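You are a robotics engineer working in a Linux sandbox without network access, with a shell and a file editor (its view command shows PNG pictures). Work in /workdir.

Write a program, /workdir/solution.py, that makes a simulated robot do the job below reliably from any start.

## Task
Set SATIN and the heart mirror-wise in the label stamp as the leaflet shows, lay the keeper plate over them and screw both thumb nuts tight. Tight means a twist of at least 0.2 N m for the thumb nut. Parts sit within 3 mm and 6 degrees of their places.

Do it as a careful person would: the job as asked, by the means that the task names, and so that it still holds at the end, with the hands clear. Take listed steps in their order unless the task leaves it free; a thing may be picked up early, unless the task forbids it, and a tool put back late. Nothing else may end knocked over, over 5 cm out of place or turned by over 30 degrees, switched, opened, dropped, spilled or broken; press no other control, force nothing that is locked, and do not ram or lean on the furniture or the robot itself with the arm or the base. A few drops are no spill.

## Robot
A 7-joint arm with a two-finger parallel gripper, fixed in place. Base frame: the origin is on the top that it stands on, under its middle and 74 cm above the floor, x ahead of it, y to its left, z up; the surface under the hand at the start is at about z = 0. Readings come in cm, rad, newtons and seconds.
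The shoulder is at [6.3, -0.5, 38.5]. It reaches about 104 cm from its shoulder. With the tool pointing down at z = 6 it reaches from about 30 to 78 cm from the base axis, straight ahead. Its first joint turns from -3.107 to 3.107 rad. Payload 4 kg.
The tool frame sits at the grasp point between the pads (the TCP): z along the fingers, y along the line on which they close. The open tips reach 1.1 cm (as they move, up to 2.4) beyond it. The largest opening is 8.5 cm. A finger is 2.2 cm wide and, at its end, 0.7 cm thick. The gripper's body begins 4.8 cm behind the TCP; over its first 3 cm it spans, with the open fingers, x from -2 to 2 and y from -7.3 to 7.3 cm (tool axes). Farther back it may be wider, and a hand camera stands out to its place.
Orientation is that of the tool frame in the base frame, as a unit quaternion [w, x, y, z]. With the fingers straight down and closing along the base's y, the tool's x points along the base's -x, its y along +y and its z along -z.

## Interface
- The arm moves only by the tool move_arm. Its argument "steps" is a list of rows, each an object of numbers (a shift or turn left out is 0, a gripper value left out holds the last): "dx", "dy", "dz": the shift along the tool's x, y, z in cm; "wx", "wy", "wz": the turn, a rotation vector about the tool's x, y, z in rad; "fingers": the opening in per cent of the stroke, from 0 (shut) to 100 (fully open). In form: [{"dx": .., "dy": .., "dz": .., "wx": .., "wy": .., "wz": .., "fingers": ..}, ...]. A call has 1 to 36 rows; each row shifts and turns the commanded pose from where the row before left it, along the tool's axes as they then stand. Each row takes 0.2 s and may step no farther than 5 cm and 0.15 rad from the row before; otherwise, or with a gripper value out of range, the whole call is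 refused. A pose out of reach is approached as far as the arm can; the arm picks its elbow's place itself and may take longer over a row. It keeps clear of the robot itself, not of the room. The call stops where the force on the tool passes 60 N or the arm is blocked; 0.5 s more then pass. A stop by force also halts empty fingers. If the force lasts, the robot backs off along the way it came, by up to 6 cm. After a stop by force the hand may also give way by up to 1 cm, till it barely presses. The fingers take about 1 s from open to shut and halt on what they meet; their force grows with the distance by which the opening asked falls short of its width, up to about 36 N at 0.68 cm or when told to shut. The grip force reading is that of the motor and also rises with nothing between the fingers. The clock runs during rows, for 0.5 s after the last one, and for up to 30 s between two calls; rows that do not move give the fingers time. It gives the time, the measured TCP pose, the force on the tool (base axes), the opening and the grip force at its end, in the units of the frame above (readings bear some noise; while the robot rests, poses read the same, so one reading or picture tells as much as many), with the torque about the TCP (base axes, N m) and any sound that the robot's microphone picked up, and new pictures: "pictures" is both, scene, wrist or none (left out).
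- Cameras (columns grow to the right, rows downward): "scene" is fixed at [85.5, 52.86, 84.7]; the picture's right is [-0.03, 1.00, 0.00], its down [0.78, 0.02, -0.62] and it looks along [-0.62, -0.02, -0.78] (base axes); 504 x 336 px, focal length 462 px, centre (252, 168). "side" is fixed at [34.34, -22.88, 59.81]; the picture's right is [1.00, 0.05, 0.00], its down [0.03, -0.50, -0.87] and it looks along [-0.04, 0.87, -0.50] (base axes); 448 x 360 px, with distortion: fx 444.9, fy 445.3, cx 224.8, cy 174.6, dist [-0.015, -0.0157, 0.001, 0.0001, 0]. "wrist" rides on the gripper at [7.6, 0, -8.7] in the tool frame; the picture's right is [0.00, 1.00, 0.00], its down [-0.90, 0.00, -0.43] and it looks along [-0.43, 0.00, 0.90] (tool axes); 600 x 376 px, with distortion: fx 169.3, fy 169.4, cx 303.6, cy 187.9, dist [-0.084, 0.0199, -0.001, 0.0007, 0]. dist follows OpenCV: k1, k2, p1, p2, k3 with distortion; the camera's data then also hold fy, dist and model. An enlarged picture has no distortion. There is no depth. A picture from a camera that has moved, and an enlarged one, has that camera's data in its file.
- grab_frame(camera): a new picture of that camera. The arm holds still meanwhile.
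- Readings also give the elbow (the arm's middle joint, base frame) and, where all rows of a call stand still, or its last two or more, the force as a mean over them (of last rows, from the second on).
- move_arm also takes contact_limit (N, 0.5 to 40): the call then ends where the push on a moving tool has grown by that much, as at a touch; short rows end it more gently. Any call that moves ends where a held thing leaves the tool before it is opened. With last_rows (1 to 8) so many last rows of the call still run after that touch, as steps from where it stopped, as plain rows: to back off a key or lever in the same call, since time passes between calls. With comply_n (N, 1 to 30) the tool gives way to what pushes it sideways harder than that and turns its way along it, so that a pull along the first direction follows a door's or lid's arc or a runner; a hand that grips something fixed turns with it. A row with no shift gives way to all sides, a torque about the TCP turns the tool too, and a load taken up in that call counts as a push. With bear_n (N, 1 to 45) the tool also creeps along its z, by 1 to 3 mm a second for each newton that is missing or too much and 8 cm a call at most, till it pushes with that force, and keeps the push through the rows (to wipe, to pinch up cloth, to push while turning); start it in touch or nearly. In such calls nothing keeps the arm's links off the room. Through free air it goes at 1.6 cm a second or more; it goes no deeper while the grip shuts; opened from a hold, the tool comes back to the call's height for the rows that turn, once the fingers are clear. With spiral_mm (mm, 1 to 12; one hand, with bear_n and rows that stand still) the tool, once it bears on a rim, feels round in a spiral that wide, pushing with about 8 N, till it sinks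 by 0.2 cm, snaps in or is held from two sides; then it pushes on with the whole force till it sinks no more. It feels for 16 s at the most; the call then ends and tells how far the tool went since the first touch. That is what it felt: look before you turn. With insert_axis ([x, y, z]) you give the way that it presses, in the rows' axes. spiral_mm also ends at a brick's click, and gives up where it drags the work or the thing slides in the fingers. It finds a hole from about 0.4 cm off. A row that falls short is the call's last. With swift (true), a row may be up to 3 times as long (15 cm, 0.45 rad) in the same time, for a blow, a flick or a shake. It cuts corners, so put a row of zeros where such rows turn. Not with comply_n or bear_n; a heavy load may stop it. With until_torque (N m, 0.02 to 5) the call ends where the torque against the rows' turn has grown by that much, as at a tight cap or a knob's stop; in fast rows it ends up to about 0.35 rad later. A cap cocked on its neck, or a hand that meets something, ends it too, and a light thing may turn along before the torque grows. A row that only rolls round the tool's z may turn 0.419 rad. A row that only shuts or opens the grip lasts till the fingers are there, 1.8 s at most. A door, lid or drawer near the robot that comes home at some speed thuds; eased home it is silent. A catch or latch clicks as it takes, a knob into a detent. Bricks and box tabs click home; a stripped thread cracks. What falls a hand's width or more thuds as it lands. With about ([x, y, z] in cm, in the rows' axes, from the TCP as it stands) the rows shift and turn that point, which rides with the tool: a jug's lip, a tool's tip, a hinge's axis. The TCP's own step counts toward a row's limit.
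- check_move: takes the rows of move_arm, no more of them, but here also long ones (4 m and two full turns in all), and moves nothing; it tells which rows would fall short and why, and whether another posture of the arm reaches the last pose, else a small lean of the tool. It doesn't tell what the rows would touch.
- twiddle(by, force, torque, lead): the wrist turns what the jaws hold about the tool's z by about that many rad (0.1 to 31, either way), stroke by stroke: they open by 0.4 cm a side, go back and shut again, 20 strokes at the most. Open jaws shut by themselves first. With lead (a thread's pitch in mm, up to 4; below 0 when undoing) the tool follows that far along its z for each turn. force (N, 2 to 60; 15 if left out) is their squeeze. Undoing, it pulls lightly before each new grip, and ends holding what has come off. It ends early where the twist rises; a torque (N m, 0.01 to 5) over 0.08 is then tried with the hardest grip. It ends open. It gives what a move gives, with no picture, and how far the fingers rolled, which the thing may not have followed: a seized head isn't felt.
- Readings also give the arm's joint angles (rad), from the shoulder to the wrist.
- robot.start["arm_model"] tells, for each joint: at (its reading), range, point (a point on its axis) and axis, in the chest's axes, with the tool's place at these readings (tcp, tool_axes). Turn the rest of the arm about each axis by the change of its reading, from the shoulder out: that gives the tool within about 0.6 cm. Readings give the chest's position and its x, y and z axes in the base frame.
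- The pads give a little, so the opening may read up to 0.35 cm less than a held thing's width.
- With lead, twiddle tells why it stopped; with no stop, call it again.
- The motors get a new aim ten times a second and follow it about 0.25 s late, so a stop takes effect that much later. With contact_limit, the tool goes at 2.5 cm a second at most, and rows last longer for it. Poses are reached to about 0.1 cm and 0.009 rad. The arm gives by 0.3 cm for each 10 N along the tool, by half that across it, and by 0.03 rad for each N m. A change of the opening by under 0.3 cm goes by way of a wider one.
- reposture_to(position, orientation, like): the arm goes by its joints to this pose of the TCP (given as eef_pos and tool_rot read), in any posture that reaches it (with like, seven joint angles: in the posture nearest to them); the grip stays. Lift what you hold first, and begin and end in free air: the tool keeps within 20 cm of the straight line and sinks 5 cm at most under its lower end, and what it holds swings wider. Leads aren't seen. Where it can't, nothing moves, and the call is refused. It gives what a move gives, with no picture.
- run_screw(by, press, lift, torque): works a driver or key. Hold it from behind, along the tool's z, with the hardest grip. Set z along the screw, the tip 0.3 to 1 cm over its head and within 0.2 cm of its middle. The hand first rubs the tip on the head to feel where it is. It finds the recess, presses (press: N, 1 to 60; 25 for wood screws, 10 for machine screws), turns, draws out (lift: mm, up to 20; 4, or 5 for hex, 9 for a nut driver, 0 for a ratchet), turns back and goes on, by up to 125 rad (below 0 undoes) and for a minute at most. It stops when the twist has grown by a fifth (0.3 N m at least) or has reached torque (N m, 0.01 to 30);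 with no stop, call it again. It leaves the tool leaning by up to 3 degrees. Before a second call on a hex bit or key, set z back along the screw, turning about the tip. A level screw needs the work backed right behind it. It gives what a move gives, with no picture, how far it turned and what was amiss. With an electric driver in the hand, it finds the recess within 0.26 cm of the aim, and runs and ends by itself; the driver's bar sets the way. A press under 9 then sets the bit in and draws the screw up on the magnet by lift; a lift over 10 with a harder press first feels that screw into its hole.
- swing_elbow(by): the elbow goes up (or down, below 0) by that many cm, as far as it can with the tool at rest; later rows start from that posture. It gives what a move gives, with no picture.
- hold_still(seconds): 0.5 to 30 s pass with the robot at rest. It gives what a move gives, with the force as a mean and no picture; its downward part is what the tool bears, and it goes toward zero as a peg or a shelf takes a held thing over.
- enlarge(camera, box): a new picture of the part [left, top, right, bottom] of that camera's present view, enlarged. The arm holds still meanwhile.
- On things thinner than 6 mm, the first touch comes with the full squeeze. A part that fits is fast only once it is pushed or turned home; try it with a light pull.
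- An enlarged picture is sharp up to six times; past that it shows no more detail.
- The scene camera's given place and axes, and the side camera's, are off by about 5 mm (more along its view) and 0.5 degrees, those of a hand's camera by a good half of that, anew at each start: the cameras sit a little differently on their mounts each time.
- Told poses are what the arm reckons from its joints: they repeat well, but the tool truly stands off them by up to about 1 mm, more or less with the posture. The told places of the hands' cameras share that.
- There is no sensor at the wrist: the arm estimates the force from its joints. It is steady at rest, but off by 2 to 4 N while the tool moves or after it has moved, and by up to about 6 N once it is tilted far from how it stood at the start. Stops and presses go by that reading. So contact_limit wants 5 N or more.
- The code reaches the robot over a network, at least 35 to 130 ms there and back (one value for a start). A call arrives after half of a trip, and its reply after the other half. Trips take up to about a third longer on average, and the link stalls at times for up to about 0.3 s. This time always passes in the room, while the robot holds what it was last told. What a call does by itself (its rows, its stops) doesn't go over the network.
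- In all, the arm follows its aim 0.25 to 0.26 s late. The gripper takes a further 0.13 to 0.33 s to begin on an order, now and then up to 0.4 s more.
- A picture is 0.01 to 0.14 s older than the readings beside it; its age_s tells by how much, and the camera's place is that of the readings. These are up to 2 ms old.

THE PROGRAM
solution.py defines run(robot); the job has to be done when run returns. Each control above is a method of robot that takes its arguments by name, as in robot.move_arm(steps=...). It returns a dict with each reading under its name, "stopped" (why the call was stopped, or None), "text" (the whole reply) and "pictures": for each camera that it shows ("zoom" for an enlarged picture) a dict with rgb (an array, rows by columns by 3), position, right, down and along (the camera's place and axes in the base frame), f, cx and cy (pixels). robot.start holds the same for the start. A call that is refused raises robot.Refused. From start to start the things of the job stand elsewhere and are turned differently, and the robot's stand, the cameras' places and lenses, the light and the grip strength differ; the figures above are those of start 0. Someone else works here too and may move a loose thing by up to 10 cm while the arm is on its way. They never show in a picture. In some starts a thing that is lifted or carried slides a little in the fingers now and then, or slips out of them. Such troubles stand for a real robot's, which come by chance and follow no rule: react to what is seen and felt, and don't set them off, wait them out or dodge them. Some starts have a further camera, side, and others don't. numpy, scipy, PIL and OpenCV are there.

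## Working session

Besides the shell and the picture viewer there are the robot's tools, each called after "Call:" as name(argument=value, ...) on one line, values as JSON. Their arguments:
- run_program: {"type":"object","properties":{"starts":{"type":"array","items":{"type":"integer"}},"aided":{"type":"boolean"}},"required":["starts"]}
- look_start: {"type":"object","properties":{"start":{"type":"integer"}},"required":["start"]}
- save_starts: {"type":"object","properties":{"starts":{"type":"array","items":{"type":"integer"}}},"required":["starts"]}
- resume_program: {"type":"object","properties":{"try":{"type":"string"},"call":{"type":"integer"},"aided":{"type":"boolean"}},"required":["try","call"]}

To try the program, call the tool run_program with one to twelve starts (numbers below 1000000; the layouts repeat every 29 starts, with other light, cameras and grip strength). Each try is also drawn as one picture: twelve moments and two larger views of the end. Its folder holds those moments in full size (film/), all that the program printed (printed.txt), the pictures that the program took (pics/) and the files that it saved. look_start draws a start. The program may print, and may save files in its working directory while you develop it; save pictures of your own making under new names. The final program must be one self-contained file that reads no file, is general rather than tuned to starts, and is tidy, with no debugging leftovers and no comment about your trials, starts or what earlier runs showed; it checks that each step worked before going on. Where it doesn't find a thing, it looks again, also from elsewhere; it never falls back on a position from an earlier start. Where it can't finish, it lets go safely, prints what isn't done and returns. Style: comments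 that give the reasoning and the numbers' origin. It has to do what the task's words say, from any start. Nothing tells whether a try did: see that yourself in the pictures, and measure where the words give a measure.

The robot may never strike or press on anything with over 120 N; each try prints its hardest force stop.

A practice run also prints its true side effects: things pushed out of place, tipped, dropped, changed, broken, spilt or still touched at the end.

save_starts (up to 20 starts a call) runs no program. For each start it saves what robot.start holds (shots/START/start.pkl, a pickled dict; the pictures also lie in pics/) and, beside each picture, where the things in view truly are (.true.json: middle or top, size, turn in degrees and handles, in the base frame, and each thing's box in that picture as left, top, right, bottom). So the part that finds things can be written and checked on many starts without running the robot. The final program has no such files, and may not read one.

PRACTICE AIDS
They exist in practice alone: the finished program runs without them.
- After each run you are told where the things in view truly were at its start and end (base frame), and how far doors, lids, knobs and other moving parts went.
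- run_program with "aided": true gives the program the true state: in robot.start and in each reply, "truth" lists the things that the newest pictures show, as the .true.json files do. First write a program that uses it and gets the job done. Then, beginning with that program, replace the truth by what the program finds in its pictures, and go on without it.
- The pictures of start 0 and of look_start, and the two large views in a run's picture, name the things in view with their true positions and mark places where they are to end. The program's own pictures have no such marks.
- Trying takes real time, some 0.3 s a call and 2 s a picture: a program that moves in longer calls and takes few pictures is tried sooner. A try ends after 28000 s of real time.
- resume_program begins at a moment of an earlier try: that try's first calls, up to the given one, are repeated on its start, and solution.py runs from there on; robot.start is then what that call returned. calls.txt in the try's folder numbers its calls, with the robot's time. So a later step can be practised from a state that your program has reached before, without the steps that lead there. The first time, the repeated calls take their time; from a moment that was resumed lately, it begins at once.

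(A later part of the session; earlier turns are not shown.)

```bash
cd /workdir; ls; wc -l src/*.py dev/*; cat dev/build.sh; cat src/0_head.py src/a_geometry.py src/b_hand.py
```

```text
__pycache__
dev
pics
runs
shots
solution.py
src
start0
       7 src/0_head.py
     130 src/a_geometry.py
      42 src/b_hand.py
     239 src/c_fit.py
     185 src/d_parts.py
     365 src/e_seeing.py
     158 src/f_arm.py
     147 src/g_bench.py
     184 src/h_search.py
     192 src/i_grips.py
     311 src/j_job.py
    4205 dev/a.png
   14040 dev/b.png
      62 dev/base0.py
       5 dev/build.sh
       5 dev/dump.py
      29 dev/exp.py
      17 dev/gl.py
      67 dev/harness.py
       6 dev/head.py
      25 dev/lay.py
      40 dev/lib.py
   10833 dev/m0.png
   10892 dev/m1.png
   10650 dev/m2.png
      76 dev/measure.py
      16 dev/mosaic.py
      11 dev/sheet.py
      27 dev/stand.py
      10 dev/t_board.py
      42 dev/t_plan.py
      20 dev/tr.py
       6 dev/x_survey.py
   53044 total
#!/bin/bash
# build.sh [extra files]: dev build with the harness; "final" builds the clean program
cd /workdir
if [ "$1" = final ]; then cat src/*.py > solution.py; else cat src/*.py "$@" dev/harness.py > solution.py; fi
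python3 -m py_compile solution.py && wc -l solution.py
import functools
import itertools

import cv2
import numpy as np
from scipy.spatial.transform import Rotation

# ---------------------------------------------------------------- geometry
# A pose is a 4 x 4 matrix in the base frame; lengths are in cm, angles in rad.

X, Y, Z = np.eye(3)


def vec(*numbers):
    return np.array(numbers, float)


def unit(v):
    return v / max(np.linalg.norm(v), 1e-9)


def rot(rotation_vector):
    return cv2.Rodrigues(np.asarray(rotation_vector, float))[0]


def rotvec(R):
    return Rotation.from_matrix(R).as_rotvec()


def pose(R=None, p=(0, 0, 0)):
    T = np.eye(4)
    if R is not None:
        T[:3, :3] = R
    T[:3, 3] = p
    return T


def shift(x=0.0, y=0.0, z=0.0):
    return pose(p=(x, y, z))


def turn(rotation_vector):
    return pose(rot(rotation_vector))


def flat(x, y, z, yaw):
    """The pose of something that stands level."""
    return pose(rot(Z * yaw), (x, y, z))


def inv(T):
    return pose(T[:3, :3].T, -T[:3, :3].T @ T[:3, 3])


def apply(T, points):
    return np.asarray(points, float) @ T[:3, :3].T + T[:3, 3]


def nudge(T, twist):
    """T shifted by twist[:3] and turned by twist[3:], both in its own axes."""
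    return T @ pose(rot(twist[3:]), twist[:3])


def twist_between(A, B):
    """The twist for which nudge(A, twist) is B."""
    D = inv(A) @ B
    return np.r_[D[:3, 3], rotvec(D[:3, :3])]


def gap(A, B):
    return float(np.linalg.norm(A[:3, 3] - B[:3, 3]))


def angle(a, b):
    return float(np.arccos(np.clip(unit(a) @ unit(b), -1, 1)))


def swing(a, b):
    """The smallest rotation that takes direction a to direction b."""
    axis = np.cross(a, b)
    if np.linalg.norm(axis) < 1e-9:
        axis = np.cross(a, X if abs(unit(a)[0]) < 0.9 else Y)
    return rot(unit(axis) * angle(a, b))


def wrap(a):
    return (a + np.pi) % (2 * np.pi) - np.pi


def yaw_of(T):
    return float(np.arctan2(T[1, 0], T[0, 0]))


def box(centre, half):
    """A solid box: its pose and its half sizes."""
    return pose(p=centre), vec(*half)


def moved_boxes(T, boxes):
    return [(T @ B, half) for B, half in boxes]


def corners(solid):
    B, half = solid
    return apply(B, np.array(list(itertools.product((-1, 1), repeat=3))) * half)


def hidden_by(boxes, points, eye):
    """Which points have one of the boxes between them and the eye."""
    hidden = np.zeros(len(points), bool)
    for B, half in boxes:
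        start = (points - B[:3, 3]) @ B[:3, :3]
        way = (eye - B[:3, 3]) @ B[:3, :3] - start
        way[np.abs(way) < 1e-9] = 1e-9
        a, b = (-half - start) / way, (half - start) / way
        enter, leave = np.minimum(a, b).max(1), np.maximum(a, b).min(1)
        hidden |= (leave > np.maximum(enter, 0)) & (enter < 1)
    return hidden


def distance_to(boxes, points):
    """Each point's distance from the nearest box, below 0 inside one."""
    if not boxes:
        return np.full(len(points), np.inf)
    frames, halves = (np.array(column) for column in zip(*boxes))
    q = np.abs((points - frames[:, None, :3, 3]) @ frames[:, :3, :3]) - halves[:, None]
    return (np.linalg.norm(np.maximum(q, 0), axis=2) + np.minimum(q.max(2), 0)).min(0)


class Mishap(Exception):
    """A step went wrong in a way that a new look and a new try may mend."""


class Stuck(Exception):
    """The job can't be taken any further."""


# ---------------------------------------------------------------- the hand
# All in the tool frame. The sizes are the data sheet's, or were taken from pictures of the hand.

FULL_OPENING = 8.5
CAMERA_AXES = Rotation.from_matrix(np.c_[(0, 1, 0), (-0.9027, 0, -0.4303), (-0.4303, 0, 0.9027)]).as_matrix()
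CAMERA_PLACE = vec(7.6, 0, -8.7)


def tip_reach(width):
    """How far the fingertips stand beyond the TCP: they swing on 5.7 cm links as they close."""
    return min(2.4, np.sqrt(5.7 ** 2 - (width / 2 - 0.51) ** 2) - 3.2)


@functools.lru_cache(maxsize=64)
def hand_spheres(width):
    """Balls that fill the hand and wrist at an opening, as rows of x, y, z and radius.
    Those of the pads are true to size; the larger ones include up to 0.5 cm to spare."""
    h, t = width / 2, tip_reach(width)
    balls = [(0, 0, -10.5, 4.6), (0, 0, -15, 4.9), (0, 0, -20, 5.1), (0, 0, -25.5, 5.3), (0, 0, -31, 6),
             (8.1, 0, -9.9, 2.3), (-4.8, 0, -9.5, 2.8)]
    for side in (-1, 1):
        for x, back in itertools.product((-1, -0.33, 0.33, 1), (0.1, 0.7, 1.4, 2.1)):
            balls += [(x, side * (h + 0.1), t - back, 0.1), (x, side * (h + 0.6), t - back, 0.1)]
        for x in (-0.45, 0.45):
            balls += [(x, side * (h + 1), t - 1.3, 0.35), (x, side * (h + 1), t - 2.1, 0.35),
                      (x, side * (h + 1), t - 3.3, 0.9), (x, side * (h + 2.2), t - 5.2, 1.3),
                      (x, side * (0.45 * h + 4), t - 7.6, 1.7), (x, side * 2.2, -6.9, 2)]
        balls.append((6, side * 2.7, -15, 2.8))
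    return np.array(balls)


def hand_screens(width):
    """Boxes round what the wrist camera sees of the hand."""
    h, t = width / 2, tip_reach(width)
    boxes = [box((0, 0, -8.3), (2.1, 7.3, 4))]
    for side in (-1, 1):
        boxes += [box((0, side * (h + 0.45), t - 1.9), (1.22, 0.55, 2.05)),
                  box((0, side * (h + 1), t - 2), (0.9, 0.5, 1.2)),
                  box((0, side * (h + 1.7), t - 4.9), (1.7, 1.8, 2.2))]
    return boxes
```

```bash
cd /workdir; cat src/d_parts.py src/f_arm.py
```

```text
# ---------------------------------------------------------------- the kit
# The sizes were measured on enlarged pictures of the kit, taken from several sides.

BOARD_TOP = 1.2                      # the board's top over the table
BOARD_HALF = (36.0, 29.0)            # x runs along the leaflet, y toward it
LEAFLET_FOOT = 8.7                   # board y of the leaflet's lower edge
LEAFLET_RISE = (19.3, 26.5)          # how far back and up it runs from there
LEAFLET_HALF = 21.0

# Holder: origin in the middle of the slot's floor, x along it, the print on the -y side.
BASE_HALF, BASE_THICK = (9.0, 3.5), 1.2
SLOT_HALF, RAIL_HALF, RAIL_TOP = (4.91, 1.25), (5.39, 1.74), 0.82
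STUD_X, STUD_RADIUS, STUD_TOP = 6.72, 0.4, 4.15

# Block: origin in the middle of its foot, y toward the top of the glyph.
BLOCK_WIDTH, BLOCK_DEPTH = 1.6, 2.4
SHOULDER, FACE, GLYPH_TOP = 2.0, 2.78, 3.03

# Keeper plate: origin in the middle of its top.
KEEPER_HALF, KEEPER_THICK, WINDOW_HALF = (8.6, 2.3), 0.5, (4.92, 0.87)
REST_HEIGHT = 1.2                    # the two wooden rests that it lies on at first

# Thumb nut: origin in the middle of its underside, which is a narrower collar.
NUT_RADIUS, NUT_HEIGHT, NUT_COLLAR = 1.3, 1.6, 0.45

# The leaflet's order, from the holder's right end to its left.
WORD = ("S", "A", "T", "I", "N", "heart")
SAME_UPSIDE_DOWN = ("S", "I", "N")


def frame_boxes(outer, inner, z0, z1):
    """The four bars of a rectangular frame."""
    z, h = (z0 + z1) / 2, (z1 - z0) / 2
    bars = []
    for side in (-1, 1):
        bars.append(box((0, side * (outer[1] + inner[1]) / 2, z), (outer[0], (outer[1] - inner[1]) / 2, h)))
        bars.append(box((side * (outer[0] + inner[0]) / 2, 0, z), ((outer[0] - inner[0]) / 2, outer[1], h)))
    return bars


def holder_shape():
    shape = Shape(0.35)
    shape.cuboid(*BASE_HALF, -BASE_THICK, 0, spacing=0.5)
    shape.cuboid(*RAIL_HALF, 0, RAIL_TOP, solid=False)
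    shape.cuboid(*SLOT_HALF, 0, RAIL_TOP, solid=False)
    shape.boxes += frame_boxes(RAIL_HALF, SLOT_HALF, 0, RAIL_TOP)
    for x in (-STUD_X, STUD_X):
        shape.posts.append((x, STUD_RADIUS, 0, STUD_TOP - 0.06))
        shape.circle(x, 0.35, STUD_TOP, 12)
    return shape


def block_shape():
    # Its edges are rounded, so they show 0.02 cm inside the full size.
    shape = Shape(0.15)
    shape.cuboid(BLOCK_WIDTH / 2 - 0.02, BLOCK_DEPTH / 2 - 0.02, 0, SHOULDER - 0.01)
    shape.cuboid(0.733, 0.79, SHOULDER - 0.01, FACE)
    return shape


def keeper_shape():
    shape = Shape(0.35)
    shape.cuboid(*KEEPER_HALF, -KEEPER_THICK, 0, solid=False)
    shape.cuboid(*WINDOW_HALF, -KEEPER_THICK, 0, solid=False)
    shape.boxes += frame_boxes(KEEPER_HALF, WINDOW_HALF, -KEEPER_THICK, 0)
    for x in (-STUD_X, STUD_X):
        shape.circle(x, 0.463, 0, 16)
    return shape


def nut_shape():
    # The dark bore is its one sharp edge; the knurled rim is ragged and often faint.
    shape = Shape(0.2)
    shape.circle(0, 0.415, NUT_HEIGHT, 48)
    shape.circle(0, 1.193, NUT_HEIGHT, 32)
    shape.circle(0, NUT_RADIUS - 0.02, NUT_COLLAR, 12)
    shape.posts.append((0, NUT_RADIUS - 0.02, NUT_COLLAR, NUT_HEIGHT - 0.1))
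    return shape


class Kind:
    """What all parts of one sort share: edges to fit, solids to keep clear of, a middle."""

    def __init__(self, name, shape, solids, rest):
        self.name, self.shape, self.solids = name, shape, solids
        self.rest = rest  # the origin's height over what the part stands on
        self.hull = np.vstack([corners(solid) for solid in solids])
        self.middle = (self.hull.min(0) + self.hull.max(0)) / 2


HOLDER = Kind("type holder", holder_shape(), [
    box((0, 0, -BASE_THICK / 2), (*BASE_HALF, BASE_THICK / 2)),
    box((0, 0, RAIL_TOP / 2), (*RAIL_HALF, RAIL_TOP / 2)),
    box((-STUD_X, 0, STUD_TOP / 2), (STUD_RADIUS, STUD_RADIUS, STUD_TOP / 2)),
    box((STUD_X, 0, STUD_TOP / 2), (STUD_RADIUS, STUD_RADIUS, STUD_TOP / 2))], BASE_THICK)
BLOCK = Kind("block", block_shape(), [
    box((0, 0, SHOULDER / 2), (BLOCK_WIDTH / 2, BLOCK_DEPTH / 2, SHOULDER / 2)),
    box((0, 0, (SHOULDER + GLYPH_TOP) / 2), (0.74, 0.8, (GLYPH_TOP - SHOULDER) / 2))], 0.0)
KEEPER = Kind("keeper plate", keeper_shape(), [
    box((0, 0, -KEEPER_THICK / 2), (*KEEPER_HALF, KEEPER_THICK / 2))], KEEPER_THICK)
NUT = Kind("thumb nut", nut_shape(), [
    (flat(0, 0, NUT_HEIGHT / 2, k * np.pi / 4), vec(NUT_RADIUS, 0.54, NUT_HEIGHT / 2))
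    for k in range(4)], 0.0)


class Part:
    """One thing on the bench, as last seen."""

    def __init__(self, kind, T):
        self.kind, self.pose = kind, T
        self.glyph = None  # a block's letter, once it is read
        self.seat = None   # its pose in the holder, once it is built in
        self.sure = True   # False from when it may have moved until it is seen again

    def __str__(self):
        return f"{self.glyph} block" if self.glyph else self.kind.name

    @property
    def middle(self):
        return apply(self.pose, self.kind.middle)

    @property
    def upright(self):
        return self.pose[2, 2] > np.cos(0.2)

    @property
    def solids(self):
        return moved_boxes(self.pose, self.kind.solids)


GLYPH_STEP = 0.025
GLYPH_XS = np.arange(-0.6, 0.601, GLYPH_STEP)
GLYPH_YS = np.arange(-0.675, 0.676, GLYPH_STEP)


def glyph_masks():
    """The glyphs as they stand on the blocks, that is mirrored, in strokes 0.235 cm wide."""
    hook = [(-.33, .37), (-.2, .47), (0, .515), (.2, .47), (.33, .37), (.365, .25), (.3, .12), (.17, .03)]
    strokes = {
        "S": [hook + [(-x, -y) for x, y in reversed(hook)]],
        "A": [[(-.425, -.51), (0, .51), (.425, -.51)], [(-.29, -.2), (.29, -.2)]],
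        "T": [[(-.425, .52), (.425, .52)], [(0, .52), (0, -.51)]],
        "I": [[(0, .51), (0, -.51)]],
        "N": [[(-.39, .51), (-.39, -.51), (.39, .51), (.39, -.51)]],
    }
    t = np.linspace(0, 2 * np.pi, 60)
    heart = np.c_[0.55 * np.sin(t) ** 3,
                  0.095 + 0.04 * (13 * np.cos(t) - 5 * np.cos(2 * t) - 2 * np.cos(3 * t) - np.cos(4 * t))]
    fine = 8  # drawn larger and shrunk, for soft rims

    def pixels(points):
        cells = (np.array(points) - (GLYPH_XS[0], GLYPH_YS[0])) / GLYPH_STEP + 0.5
        return np.round(cells * fine).astype(np.int32)

    masks = {}
    for name in WORD:
        canvas = np.zeros((len(GLYPH_YS) * fine, len(GLYPH_XS) * fine), np.uint8)
        if name == "heart":
            cv2.fillPoly(canvas, [pixels(heart)], 255)
        else:
            cv2.polylines(canvas, [pixels(s) for s in strokes[name]], False, 255,
                          round(0.235 / GLYPH_STEP * fine))
        masks[name] = cv2.resize(canvas, (len(GLYPH_XS), len(GLYPH_YS)),
                                 interpolation=cv2.INTER_AREA).astype(np.float32) / 255
    return masks


GLYPHS = glyph_masks()
HALF_TURN = turn(Z * np.pi)


def leaflet_boxes(board):
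    """The leaflet as a thick slab behind its printed face."""
    back, up = LEAFLET_RISE
    slope = np.arctan2(up, back)
    face = pose(rot(X * slope), (0, LEAFLET_FOOT + back / 2, up / 2))
    return [(board @ face @ shift(z=-3), vec(LEAFLET_HALF, np.hypot(back, up) / 2, 3))]


def on_board(board, point, margin=0.0):
    """Whether a point lies over the board, by at least that margin."""
    local = apply(inv(board), point)
    return np.all(np.abs(local[..., :2]) < vec(*BOARD_HALF) - margin, axis=-1)


# ---------------------------------------------------------------- the arm

UPPER_ARM, FOREARM, HAND_LENGTH = 42.08, 31.43, 30.95   # between the joints of robot.start["arm_model"]
WRIST_SPAN = (26.0, 71.3)    # shoulder to wrist, just inside what the elbow's range allows
WRIST_BEND = 1.95            # the sixth joint ends at 2.04
DOWN = np.diag([1.0, -1.0, -1.0])
ROW_SHIFT, ROW_TURN, MOST_ROWS = 3.5, 0.14, 36
TOUCH = 9.0                  # N: well over the 2 to 4 N that the force reading errs by on the move


def rows_along(start, path, row_shift=ROW_SHIFT):
    """The rows of move_arm that lead from one pose through others in straight lines."""
    rows = []
    for goal in path:
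        twist = twist_between(start, goal)
        n = int(np.ceil(max(np.linalg.norm(twist[:3]) / row_shift, np.linalg.norm(twist[3:]) / ROW_TURN, 1e-6)))
        for i in range(n):
            step = twist_between(nudge(start, twist * i / n), nudge(start, twist * (i + 1) / n))
            rows.append(dict(zip(("dx", "dy", "dz", "wx", "wy", "wz"), map(float, step))))
        start = goal
    return rows


class Arm:
    """The robot's controls in terms of poses. It keeps track of the commanded pose (aim), from
    which rows count, beside the measured one (tool)."""

    def __init__(self, robot):
        self.robot = robot
        start = robot.start
        chest = pose(np.array(start["chest axes"]).T, start["chest position"])
        joints = apply(chest, start["arm_model"]["point"])
        self.shoulder = vec(*joints[0, :2], joints[1, 2])
        self.lens = start["pictures"]["wrist"]
        self.mount = pose(CAMERA_AXES, CAMERA_PLACE)
        self.roll = start["joint angles"][4] + start["joint angles"][6]
        self.take(start)

    def take(self, reply, aim=None):
        """Notes a reply. After a stop the robot counts from where the tool got to."""
        w, x, y, z = reply["tool_rot"]
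        self.tool = pose(Rotation.from_quat((x, y, z, w)).as_matrix(), reply["eef_pos"])
        self.width, self.force = reply["grip_width"], vec(*reply["force"])
        self.aim = self.tool if aim is None or reply["stopped"] else aim
        self.roll += wrap(self.polar(self.tool)[5] - self.roll)
        self.reply = reply
        return reply["stopped"]

    # Poses as the arm sees them: bearing and distance from its first axis, height, the hand's
    # lean (two numbers), and its roll, which is 0 with the camera outward and the last joint centred.

    def polar(self, T):
        dx, dy = T[:2, 3] - self.shoulder[:2]
        bearing = np.arctan2(dy, dx)
        R = rot(-Z * bearing) @ T[:3, :3]
        lean = swing(-Z, R[:, 2])
        return vec(bearing, np.hypot(dx, dy), T[2, 3], *rotvec(lean)[:2], yaw_of(lean.T @ R))

    def cartesian(self, bearing, radius, z, lean_x, lean_y, roll):
        R = rot(Z * bearing) @ rot((lean_x, lean_y, 0)) @ rot(Z * roll) @ DOWN
        return pose(R, (*(self.shoulder[:2] + radius * vec(np.cos(bearing), np.sin(bearing))), z))

    def radius(self, points):
        return np.linalg.norm(np.asarray(points)[..., :2] - self.shoulder[:2], axis=-1)

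    def outward(self, point):
        return unit(vec(*(point[:2] - self.shoulder[:2]), 0))

    def reaches(self, T):
        """Whether the arm gets to a pose with its elbow up."""
        way = T[:3, 3] - HAND_LENGTH * T[:3, 2] - self.shoulder
        span = np.linalg.norm(way)
        if not WRIST_SPAN[0] < span < WRIST_SPAN[1] or np.hypot(*way[:2]) < 18:
            return False
        way /= span
        along = (UPPER_ARM ** 2 - FOREARM ** 2 + span ** 2) / (2 * span)
        elbow = along * way + np.sqrt(UPPER_ARM ** 2 - along ** 2) * unit(Z - way[2] * way)
        return angle(span * way - elbow, T[:3, 2]) < WRIST_BEND

    def strain(self, T):
        """A cost for awkward poses: a leaning hand, and a roll that the elbow has to help with."""
        _, _, _, lean_x, lean_y, roll = self.polar(T)
        beyond = max(abs(roll) - 2.0, 0)
        return 1.5 * lean_x ** 2 + lean_y ** 2 + 0.02 * roll ** 2 + beyond ** 2 * (0.3 + 3 * np.hypot(lean_x, lean_y))

    def fingers_at(self, opening):
        return float(np.clip(100 * opening / FULL_OPENING, 0, 100))

    def follow(self, path, opening=None, row_shift=ROW_SHIFT, **options):
        """Moves through the poses and comes to rest; returns why it stopped early, or None."""
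        rows = rows_along(self.aim, path, row_shift) + [{}]
        if opening is not None:
            rows[0]["fingers"] = self.fingers_at(opening)
        for first in range(0, len(rows), MOST_ROWS):
            batch, aim = rows[first:first + MOST_ROWS], self.aim
            for row in batch:
                aim = nudge(aim, [row.get(key, 0.0) for key in ("dx", "dy", "dz", "wx", "wy", "wz")])
                self.roll += wrap(self.polar(aim)[5] - self.roll)
            if self.take(self.robot.move_arm(steps=[row or {"dz": 0.0} for row in batch], **options), aim):
                break
        return self.reply["stopped"]

    def feel_to(self, goal, row_shift=0.4):
        """Moves toward a goal until the hand or its load touches something, and tells if it did.
        A stop takes effect 0.25 s late, so the shorter the rows, the softer the touch."""
        return bool(self.follow([goal], row_shift=row_shift, contact_limit=TOUCH))

    def feel_in(self, force, spiral_mm):
        """Bears down on the rim of a hole and circles until what the hand holds sinks in."""
        axis = [float(v) for v in self.tool[:3, :3].T @ -Z]
        self.take(self.robot.move_arm(steps=[{"dz": 0.0}] * 5, bear_n=force, spiral_mm=spiral_mm, insert_axis=axis))

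    def rise(self, height):
        return self.follow([shift(z=height) @ self.aim])

    def grip(self, opening):
        """Sets the fingers and waits for them; 0 is the hardest grip."""
        rows = [{"fingers": self.fingers_at(opening)}]
        self.take(self.robot.move_arm(steps=rows), self.aim)

    def settle(self, goal, within, tries=5):
        """Brings the measured pose closer to a goal than one move does (0.1 cm), by aiming off.
        within holds the misses allowed, as a twist."""
        for _ in range(tries):
            miss = twist_between(self.tool, goal)
            if np.all(np.abs(miss) < within):
                return
            # Only what is out of bounds is mended, so that the rest stays as it is.
            if self.follow([nudge(self.aim, 0.8 * miss * (np.abs(miss) > 0.5 * within))]):
                return

    def picture(self, point=None, radius=None):
        """A wrist picture: all of it, or enlarged round a point."""
        box = None
        if point is not None:
            x, y, depth = apply(inv(self.tool @ self.mount), point)
            height, width = self.lens["rgb"].shape[:2]
            scale = self.lens["f"] / max(depth, 1.0)
            # Enlarging more than six times shows no more.
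            half = vec(width, height) / 2 * np.clip(2 * radius * scale / height, 1 / 6, 0.98)
            centre = np.clip(vec(x, y) * scale + (self.lens["cx"], self.lens["cy"]), half, (width, height) - half)
            box = [int(v) for v in np.r_[centre - half, centre + half]]
        if box:
            picture = self.robot.enlarge(camera="wrist", box=box)["pictures"]["zoom"]
        else:
            picture = self.robot.grab_frame(camera="wrist")["pictures"]["wrist"]
        # The picture's axes are told to more places than tool_rot is.
        tool = pose(told_camera(picture)[:3, :3] @ CAMERA_AXES.T, self.tool[:3, 3])
        view = View(picture, tool @ self.mount, moved_boxes(tool, hand_screens(self.width)))
        view.tool = tool
        return view


def told_camera(picture):
    axes = np.c_[picture["right"], picture["down"], picture["along"]]
    return pose(Rotation.from_matrix(axes).as_matrix(), picture["position"])
```

```bash
cd /workdir; cat src/j_job.py dev/harness.py
```

```text
# ---------------------------------------------------------------- the job

KEEPER_SEAT = shift(z=SHOULDER + KEEPER_THICK)
NUT_SEATS = [shift(x, 0, SHOULDER + KEEPER_THICK) for x in (STUD_X, -STUD_X)]
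THREAD_PITCH = 1.25   # mm
TIGHT = 0.35          # N m: the 0.2 asked for, with room for the torque reading's error


def block_seat(k):
    """The k-th block's place, with the row pushed up to the slot's right end."""
    return shift(x=SLOT_HALF[0] - BLOCK_WIDTH * (k + 0.5) - 0.02)


class Job:
    def __init__(self, robot):
        self.arm = Arm(robot)
        self.bench = Bench(self.arm)
        self.search = Search(self.bench)
        self.planner = Planner(self.bench)

    # ---- taking up and putting down

    def confirm(self, part):
        """A last look at a part before the hand closes in; tells how far off it was."""
        bench = self.bench
        radius = {BLOCK: 2.8, NUT: 2.6}.get(part.kind, 8)
        view = bench.picture(part.middle, radius)
        spread = LEVEL if part.pose[2, 2] > 0.9995 else vec(0.2, 0.2, 0.2, 0.02, 0.02, 0.02)
        T, mark = fit_level(part.kind, part.pose, view, 1.0, bench.solids(without=[part]), spread)
        if mark < BORNE_OUT - 0.1:
            part.sure = False
            raise Mishap(f"the {part} is no longer where it was")
        moved, part.pose = gap(part.pose, T), T
        return moved

    def pick(self, part, plan):
        bench, arm = self.bench, self.arm
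        bench.go(plan.tool_at(part) @ shift(z=-STAND_OFF), plan.opening)
        if self.confirm(part) > 0.5:
            raise Mishap(f"the {part} has moved")
        T = plan.tool_at(part)
        arm.follow([T @ shift(z=-4)])
        touched = arm.feel_to(T) and gap(arm.tool, T) > 0.25
        if not touched:
            arm.settle(T, vec(0.1, 0.1, 0.1, 0.02, 0.02, 0.02), tries=2)
            arm.grip(0)
        # The pads give, so the opening reads up to 0.35 cm under the true width.
        if touched or not -0.4 < arm.width - plan.grip.width < 0.25:
            part.sure = False
            arm.grip(plan.opening)
            arm.follow([T @ shift(z=-STAND_OFF)])
            raise Mishap(f"the fingers {'met something on the way to' if touched else 'missed'} the {part}")
        # The pads have centred the part between them and turned it parallel to them.
        slid = (inv(arm.tool) @ T)[:3, 3] * (1, 0, 1)
        bench.held, bench.held_width, bench.in_hand = part, arm.width, pose(p=slid) @ inv(plan.grip.tool)
        self.grip = plan.grip
        arm.rise(1.5 if part.kind is HOLDER else 4.5)
        bench.check_hold()

    def check_grip(self, view):
        """Measures how the part lies in the hand. It can only slide and turn along the pads."""
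        bench = self.bench
        shape, T = bench.held.kind.shape, view.tool @ bench.in_hand
        line = np.abs(self.grip.closing)
        firm = np.r_[0.1 + 0.05 * line, 0.012 + 0.02 * line]
        loose = np.r_[0.5 - 0.35 * line, 0.012 + 0.15 * line]
        kept = fit(shape, snap(shape, T, view, 0.25), [view], firm, prior=T)
        slid = snap(shape, T, view, 1.0, [self.grip.closing * a for a in np.arange(-5, 6) * 0.07])
        slid = fit(shape, slid, [view], loose, (0.25, 0.2, 0.15, 0.1, 0.06, 0.04, 0.03))
        marks = support(shape, kept, [view]), support(shape, slid, [view]) - 0.07
        dbg('   in hand', bench.held, np.round(marks, 2), twist_between(T, kept), twist_between(T, slid))
        if max(marks) < 0.35:
            raise Mishap(f"the {bench.held} doesn't show in the fingers as it should")
        bench.held.pose = kept if marks[0] >= marks[1] else slid
        bench.in_hand = inv(view.tool) @ bench.held.pose
        view.load = bench.held.solids

    def let_go(self):
        bench, arm = self.bench, self.arm
        part, bench.held = bench.held, None
        arm.grip(min(self.grip.width + 1, FULL_OPENING))
        arm.rise(5.5)
        return part

    def put_down(self, target):
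        """Lowers the held part onto the board and leaves it there."""
        bench, arm = self.bench, self.arm
        part = bench.held
        bench.go(shift(z=1.5 if part.kind is HOLDER else 3) @ target @ inv(bench.in_hand))
        if part.kind is not HOLDER:
            self.check_grip(bench.picture(part.middle, 3 if part.kind is not KEEPER else 8))
        T = target @ inv(bench.in_hand)
        arm.follow([shift(z=1) @ T])
        arm.feel_to(shift(z=-0.25) @ T, 0.2)
        bench.check_hold()
        self.let_go()
        part.pose, part.sure = target, False

    def fetch(self, part, seat):
        """Gets the part into the hand with a grip that suits its seat, and returns the seat as
        that grip will take it. A part that is too far off, too near, hemmed in or lying down is
        first set upright on a free spot."""
        for _ in range(4):
            plan = self.planner.to_seat(part, seat)
            if plan:
                self.pick(part, plan)
                return inv(self.bench.holder.pose) @ plan.target
            self.bring_in(part)
        raise Stuck(f"found no grip with which the {part} can be built in")

    def bring_in(self, part):
        plan = self.planner.to_free_spot(part)
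        if plan is None:
            raise Stuck(f"the {part} lies where the hand can't take it")
        self.pick(part, plan)
        self.put_down(plan.target)
        self.search.locate(part)

    # ---- building in

    def built_in(self):
        return [solid for part in self.bench.parts if part.seat is not None for solid in part.solids]

    def sight(self, focus, radius):
        """Measures the held part and the holder from one camera pose, so that the errors of the
        camera and of the arm drop out of their relative pose."""
        bench, arm = self.bench, self.arm
        close = bench.picture(focus, radius)
        self.check_grip(close)
        screens = close.load + self.built_in()
        wide = bench.picture(0.6 * focus + 0.4 * bench.holder.pose[:3, 3], 8)
        T, mark = fit_level(HOLDER, bench.holder.pose, wide, 0.8, screens, vec(0.5, 0.5, 0.1, 0.005, 0.005, 0.1))
        if mark < BORNE_OUT - 0.1:
            bench.holder.sure = False
            raise Mishap("the holder is no longer where it was")
        T = fit(HOLDER.shape, T, [wide, close], vec(0.1, 0.1, 0.1, 0.003, 0.003, 0.01), (0.06, 0.04, 0.03), screens)
        dbg('   sight', round(mark, 2), twist_between(bench.holder.pose, T))
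        bench.place_holder(T)

    def tool_for(self, seat, along=0.0, height=0.0):
        return self.bench.holder.pose @ shift(along, 0, height) @ seat @ inv(self.bench.in_hand)

    def offset_from(self, seat):
        """Where the held part is, seen from its seat, in the holder's axes."""
        return (inv(self.bench.holder.pose) @ self.arm.tool @ self.bench.in_hand)[:3, 3] - seat[:3, 3]

    def line_up(self, seat, along, heights, radius):
        """Brings the held part over its seat, looking anew from each height."""
        bench, arm = self.bench, self.arm
        bench.go(self.tool_for(seat, along, heights[0]))
        for height in heights:
            if height != heights[0]:
                arm.follow([self.tool_for(seat, along, self.offset_from(seat)[2])])
                if arm.feel_to(self.tool_for(seat, along, height)):
                    raise Mishap(f"the {bench.held} met something on its way down")
                bench.check_hold()
            self.sight(bench.held.middle - 0.5 * Z, radius)

    def set_block(self, k):
        bench, arm = self.bench, self.arm
        block = self.block(WORD[k])
        seat = self.fetch(block, block_seat(k))
        # It enters clear of its neighbour and then slides up to it; the last one has 0.2 cm of play.
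        along = -0.35 if k < len(WORD) - 1 else -0.1
        self.line_up(seat, -0.4, (STUD_TOP + 1.4, RAIL_TOP + 0.3), 3)
        arm.settle(self.tool_for(seat, along, RAIL_TOP + 0.2), vec(0.05, 0.025, 0.1, 0.02, 0.02, 0.012))
        dbg('   over', self.offset_from(seat), arm.force)
        touched = arm.feel_to(shift(z=-RAIL_TOP - 0.3) @ arm.aim, 0.15)
        dbg('   down', touched, self.offset_from(seat), arm.force)
        if self.offset_from(seat)[2] > 0.25:
            arm.feel_in(8, 2)
            dbg('   felt', self.offset_from(seat), arm.force, arm.reply['text'][:300])
        bench.check_hold()
        if self.offset_from(seat)[2] > 0.25:
            raise Mishap(f"the {block} doesn't go into the slot")
        if k < len(WORD) - 1:
            arm.follow([self.tool_for(seat, along, 0.08)])
            arm.feel_to(self.tool_for(seat, 0.06, 0.08), 0.1)
            dbg('   slid', self.offset_from(seat), arm.force)
        self.let_go()
        block.seat = seat
        bench.place_holder(bench.holder.pose)
        self.check_seated(block)

    def check_seated(self, part):
        bench = self.bench
        view = bench.picture(bench.holder.pose[:3, 3], 9)
        T, mark = fit_level(HOLDER, bench.holder.pose, view, 0.8, self.built_in(), vec(0.5, 0.5, 0.1, 0.005, 0.005, 0.1))
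        bench.place_holder(T)
        close = bench.picture(part.middle, 3) if part.kind is not KEEPER else view
        screens = bench.solids(without=[part, bench.holder]) + moved_boxes(T, HOLDER.shape.boxes[1:])
        found, shown = fit_level(part.kind, part.pose, close, 0.8, screens, vec(0.3, 0.3, 0.1, 0.03, 0.03, 0.1))
        dbg('   seated', part, round(mark, 2), round(shown, 2), twist_between(part.pose, found))

    def block(self, glyph):
        """The block with that glyph; blocks that lie down are stood up until it is among them."""
        for _ in range(3 * len(WORD)):
            blocks = self.bench.of(BLOCK)
            for block in blocks:
                if block.glyph == glyph:
                    return block
            unread = [block for block in blocks if block.glyph is None]
            if not unread:
                break
            self.bring_in(unread[0])
        raise Stuck(f"there is no {glyph} block")

    def lay_keeper(self):
        bench, arm = self.bench, self.arm
        keeper = bench.of(KEEPER)[0]
        seat = self.fetch(keeper, KEEPER_SEAT)
        clear = STUD_TOP - SHOULDER
        self.line_up(seat, 0, (clear + 2.5, clear + 0.4), 8)
        arm.settle(self.tool_for(seat, 0, clear + 0.2), vec(0.04, 0.04, 0.1, 0.02, 0.02, 0.005))
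        dbg('   over', self.offset_from(seat), arm.force)
        touched = arm.feel_to(shift(z=-clear - 0.3) @ arm.aim, 0.15)
        dbg('   down', touched, self.offset_from(seat), arm.force)
        for _ in range(2):
            if self.offset_from(seat)[2] > 0.25:
                arm.feel_in(8, 2)
                dbg('   felt', self.offset_from(seat), arm.force, arm.reply['text'][:300])
        bench.check_hold()
        self.let_go()
        keeper.seat = seat
        bench.place_holder(bench.holder.pose)
        self.check_seated(keeper)

    def screw_on(self, i):
        bench, arm = self.bench, self.arm
        nut = [nut for nut in bench.of(NUT) if nut.seat is None][0]
        seat = self.fetch(nut, NUT_SEATS[i])
        clear = STUD_TOP - seat[2, 3]
        self.line_up(seat, 0, (clear + 2.5, clear + 0.4), 3)
        arm.settle(self.tool_for(seat, 0, clear + 0.2), vec(0.03, 0.03, 0.1, 0.02, 0.02, 0.1))
        dbg('   over', self.offset_from(seat), arm.force)
        touched = arm.feel_to(shift(z=-clear - 0.3) @ arm.aim, 0.15)
        dbg('   down', touched, self.offset_from(seat), arm.force)
        bench.picture(bench.held.middle, 3)
        if i == 1:
            arm.feel_in(8, 2)
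            dbg('   felt', self.offset_from(seat), arm.force, arm.reply['text'][:300])
        for _ in range(5):
            reply = arm.robot.twiddle(by=25, torque=TIGHT, lead=THREAD_PITCH)
            arm.take(reply)
            dbg('   twiddle', self.offset_from(seat), reply['text'])
            bench.picture(apply(bench.holder.pose, seat[:3, 3]) + Z, 3)
            if reply['stopped']:
                break
        self.let_go()
        nut.seat = seat
        bench.place_holder(bench.holder.pose)
        self.check_seated(nut)

    def ready_holder(self):
        holder = self.bench.holder
        if self.planner.workable(holder.pose, 0) and holder.pose[2, 2] > np.cos(0.012):
            return
        plan = self.planner.to_workplace()
        if plan is None:
            raise Stuck("the holder can't be brought to where it can be worked on")
        self.pick(holder, plan)
        self.put_down(plan.target)
        self.search.locate(holder)

    # ---- the order of things

    def tidy_up(self):
        """After a mishap: empties the hand and finds what has gone astray."""
        bench, arm = self.bench, self.arm
        if arm.tool[2, 3] < 12:
            arm.rise(5)
        if bench.held is not None:
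            bench.check_hold()
        if bench.held is not None:
            part = bench.held
            others = bench.furniture() + bench.solids()
            targets = self.planner.resting_targets(part, self.grip, self.planner.free_spots(part))
            self.put_down(min(targets, key=lambda t: t[0] + self.planner.placing(self.grip, t[1], others))[1])
        arm.grip(FULL_OPENING)
        for part in bench.parts:
            if not part.sure:
                self.search.locate(part)

    def persist(self, step, *arguments):
        for attempt in range(7):
            try:
                if attempt:
                    self.tidy_up()
                return step(*arguments)
            except Mishap as mishap:
                print(f"Trying again: {mishap}.")
                trouble = mishap
        raise Stuck(str(trouble))

    def do(self):
        self.persist(self.search.find_board)
        self.persist(self.search.survey)
        self.persist(self.ready_holder)
        for k in range(len(WORD)):
            self.persist(self.set_block, k)
        self.persist(self.lay_keeper)
        for i in range(2):
            self.persist(self.screw_on, i)


def run(robot):
    job = Job(robot)
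    try:
        job.do()
    except Stuck as trouble:
        print(f"Not done: {trouble}.")

# ================= development harness (not part of the final program)
import pickle as _pk, traceback as _tb, time as _time, builtins as _bi
np.set_printoptions(precision=3, suppress=True, linewidth=200)
class _Rec:
    def __init__(s, robot):
        s._r = robot; s.start = robot.start; s.Refused = robot.Refused; s.log = []; s.clock = robot.start['clock']; s.truth = {}; s.n = 0; s.npic = 0
        s._keep('start', {}, robot.start)
    def _keep(s, name, kw, r):
        q = dict(r)
        if q.get('pictures'):
            q['pictures'] = {c: dict(p, rgb=None) for c, p in q['pictures'].items()}
            s.npic += 1
        s.log.append((name, kw, q)); s.clock = r.get('clock', s.clock)
        if r.get('truth'): s.last_truth = r['truth']
    def __getattr__(s, name):
        f = getattr(s._r, name)
        def g(**kw):
            r = f(**kw); s.n += 1; s._keep(name, kw, r)
            if r.get('stopped') or r.get('sound'): dbg('   STOP', name, {k: v for k, v in kw.items() if k != 'steps'}, str(r.get('stopped'))[:230], r.get('sound', ''), r.get('force'))
            return r
        return g
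_R = None
_TXT = []
def dbg(*a):
    _TXT.append((f'[{_R.n} {_R.clock:.0f}s] ' if _R else '') + ' '.join(map(str, a)))
def print(*a):
    dbg('PRINT', *a); _bi.print(f'[{_R.n}]', ' '.join(map(str, a))[:150])
def _wrap(owner, name, show):
    f = getattr(owner, name) if not isinstance(owner, dict) else owner[name]
    def g(*a, **k):
        r = f(*a, **k)
        try: show(r, *a, **k)
        except Exception: _tb.print_exc()
        return r
    if isinstance(owner, dict): owner[name] = g
    else: setattr(owner, name, g)
def _p(T): return None if T is None else f'{np.round(T[:3,3],2)} yaw {np.degrees(yaw_of(T)):.1f} tilt {np.degrees(angle(T[:3,2],Z)):.1f}'
def _vs(part):
    if part is None: return ''
    best = None
    for t in getattr(_R, 'last_truth', []):
        d = np.linalg.norm(np.array(t['centre']) - part.middle)
        if best is None or d < best[0]: best = (d, t)
    return '' if best is None else f"| true {best[1]['name']} off {np.round(part.middle-best[1]['centre'],2)} yaw {best[1]['yaw']} tilt {best[1]['tilt']}"
_wrap(Search, 'examine', lambda r, s, kind, guess: dbg('examine', kind.name, np.round(guess[:3,3],1), '->', r, _p(r.pose) if r else '', _vs(r)))
0 and _wrap(globals(), 'fit_level', lambda r, kind, *a, **k: dbg('   fit_level', kind.name, _p(r[0]), round(r[1],2)))
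_wrap(globals(), 'fit_upright_block', lambda r, *a, **k: dbg('   upright', r[1], round(r[2],2)))
_wrap(globals(), 'fit_any_block', lambda r, *a, **k: dbg('   any', _p(r[0]), round(r[1],2)))
_wrap(globals(), 'calibrate', lambda r, m, *a, **k: dbg('   calibrate', twist_between(m, r[0]), _p(r[1])))
_wrap(globals(), 'print_contrast', lambda r, *a, **k: r is not None and dbg('   print', round(r,2)))
_wrap(globals(), 'fit_board', lambda r, b, *a, **k: dbg('   board', _p(b), '->', _p(r)))
for _n in ('spot_blocks', 'spot_nuts', 'spot_plates'):
    _wrap(globals(), _n, lambda r, *a, _n=_n, **k: dbg('  ', _n, [(round(float(m),2), *map(float,np.round(T[:3,3],0))) for m, T in r[:10]]))
_wrap(Planner, 'cheapest', lambda r, s, part, *a: dbg('plan', part, r and (round(r.cost,2), r.opening, r.askew, 'pick', s.arm.polar(r.tool_at(part)), 'place', s.arm.polar(r.target @ r.grip.tool), 'tilt', round(angle(r.target[:3,2],Z),2))))
_wrap(Job, 'confirm', lambda r, s, part: dbg('   confirm', part, round(r,2), _vs(part)))
_wrap(Job, 'pick', lambda r, s, part, plan: dbg('   picked', part, s.arm.width, s.arm.reply['grasp_force']))
_real_run = run
def run(robot):
    global _R
    _R = _Rec(robot); t = _time.process_time()
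    try: _real_run(_R)
    except Exception: dbg(_tb.format_exc()); _bi.print(_tb.format_exc()[-250:])
    finally:
        if not getattr(robot, 'offline', False): _pk.dump(_R.log, open('log.pkl', 'wb'))
        dbg('END calls', _R.n, 'pics', _R.npic, 'cpu', round(_time.process_time() - t))
        open('dbg.txt', 'w').write('\n'.join(_TXT) + '\n')
```

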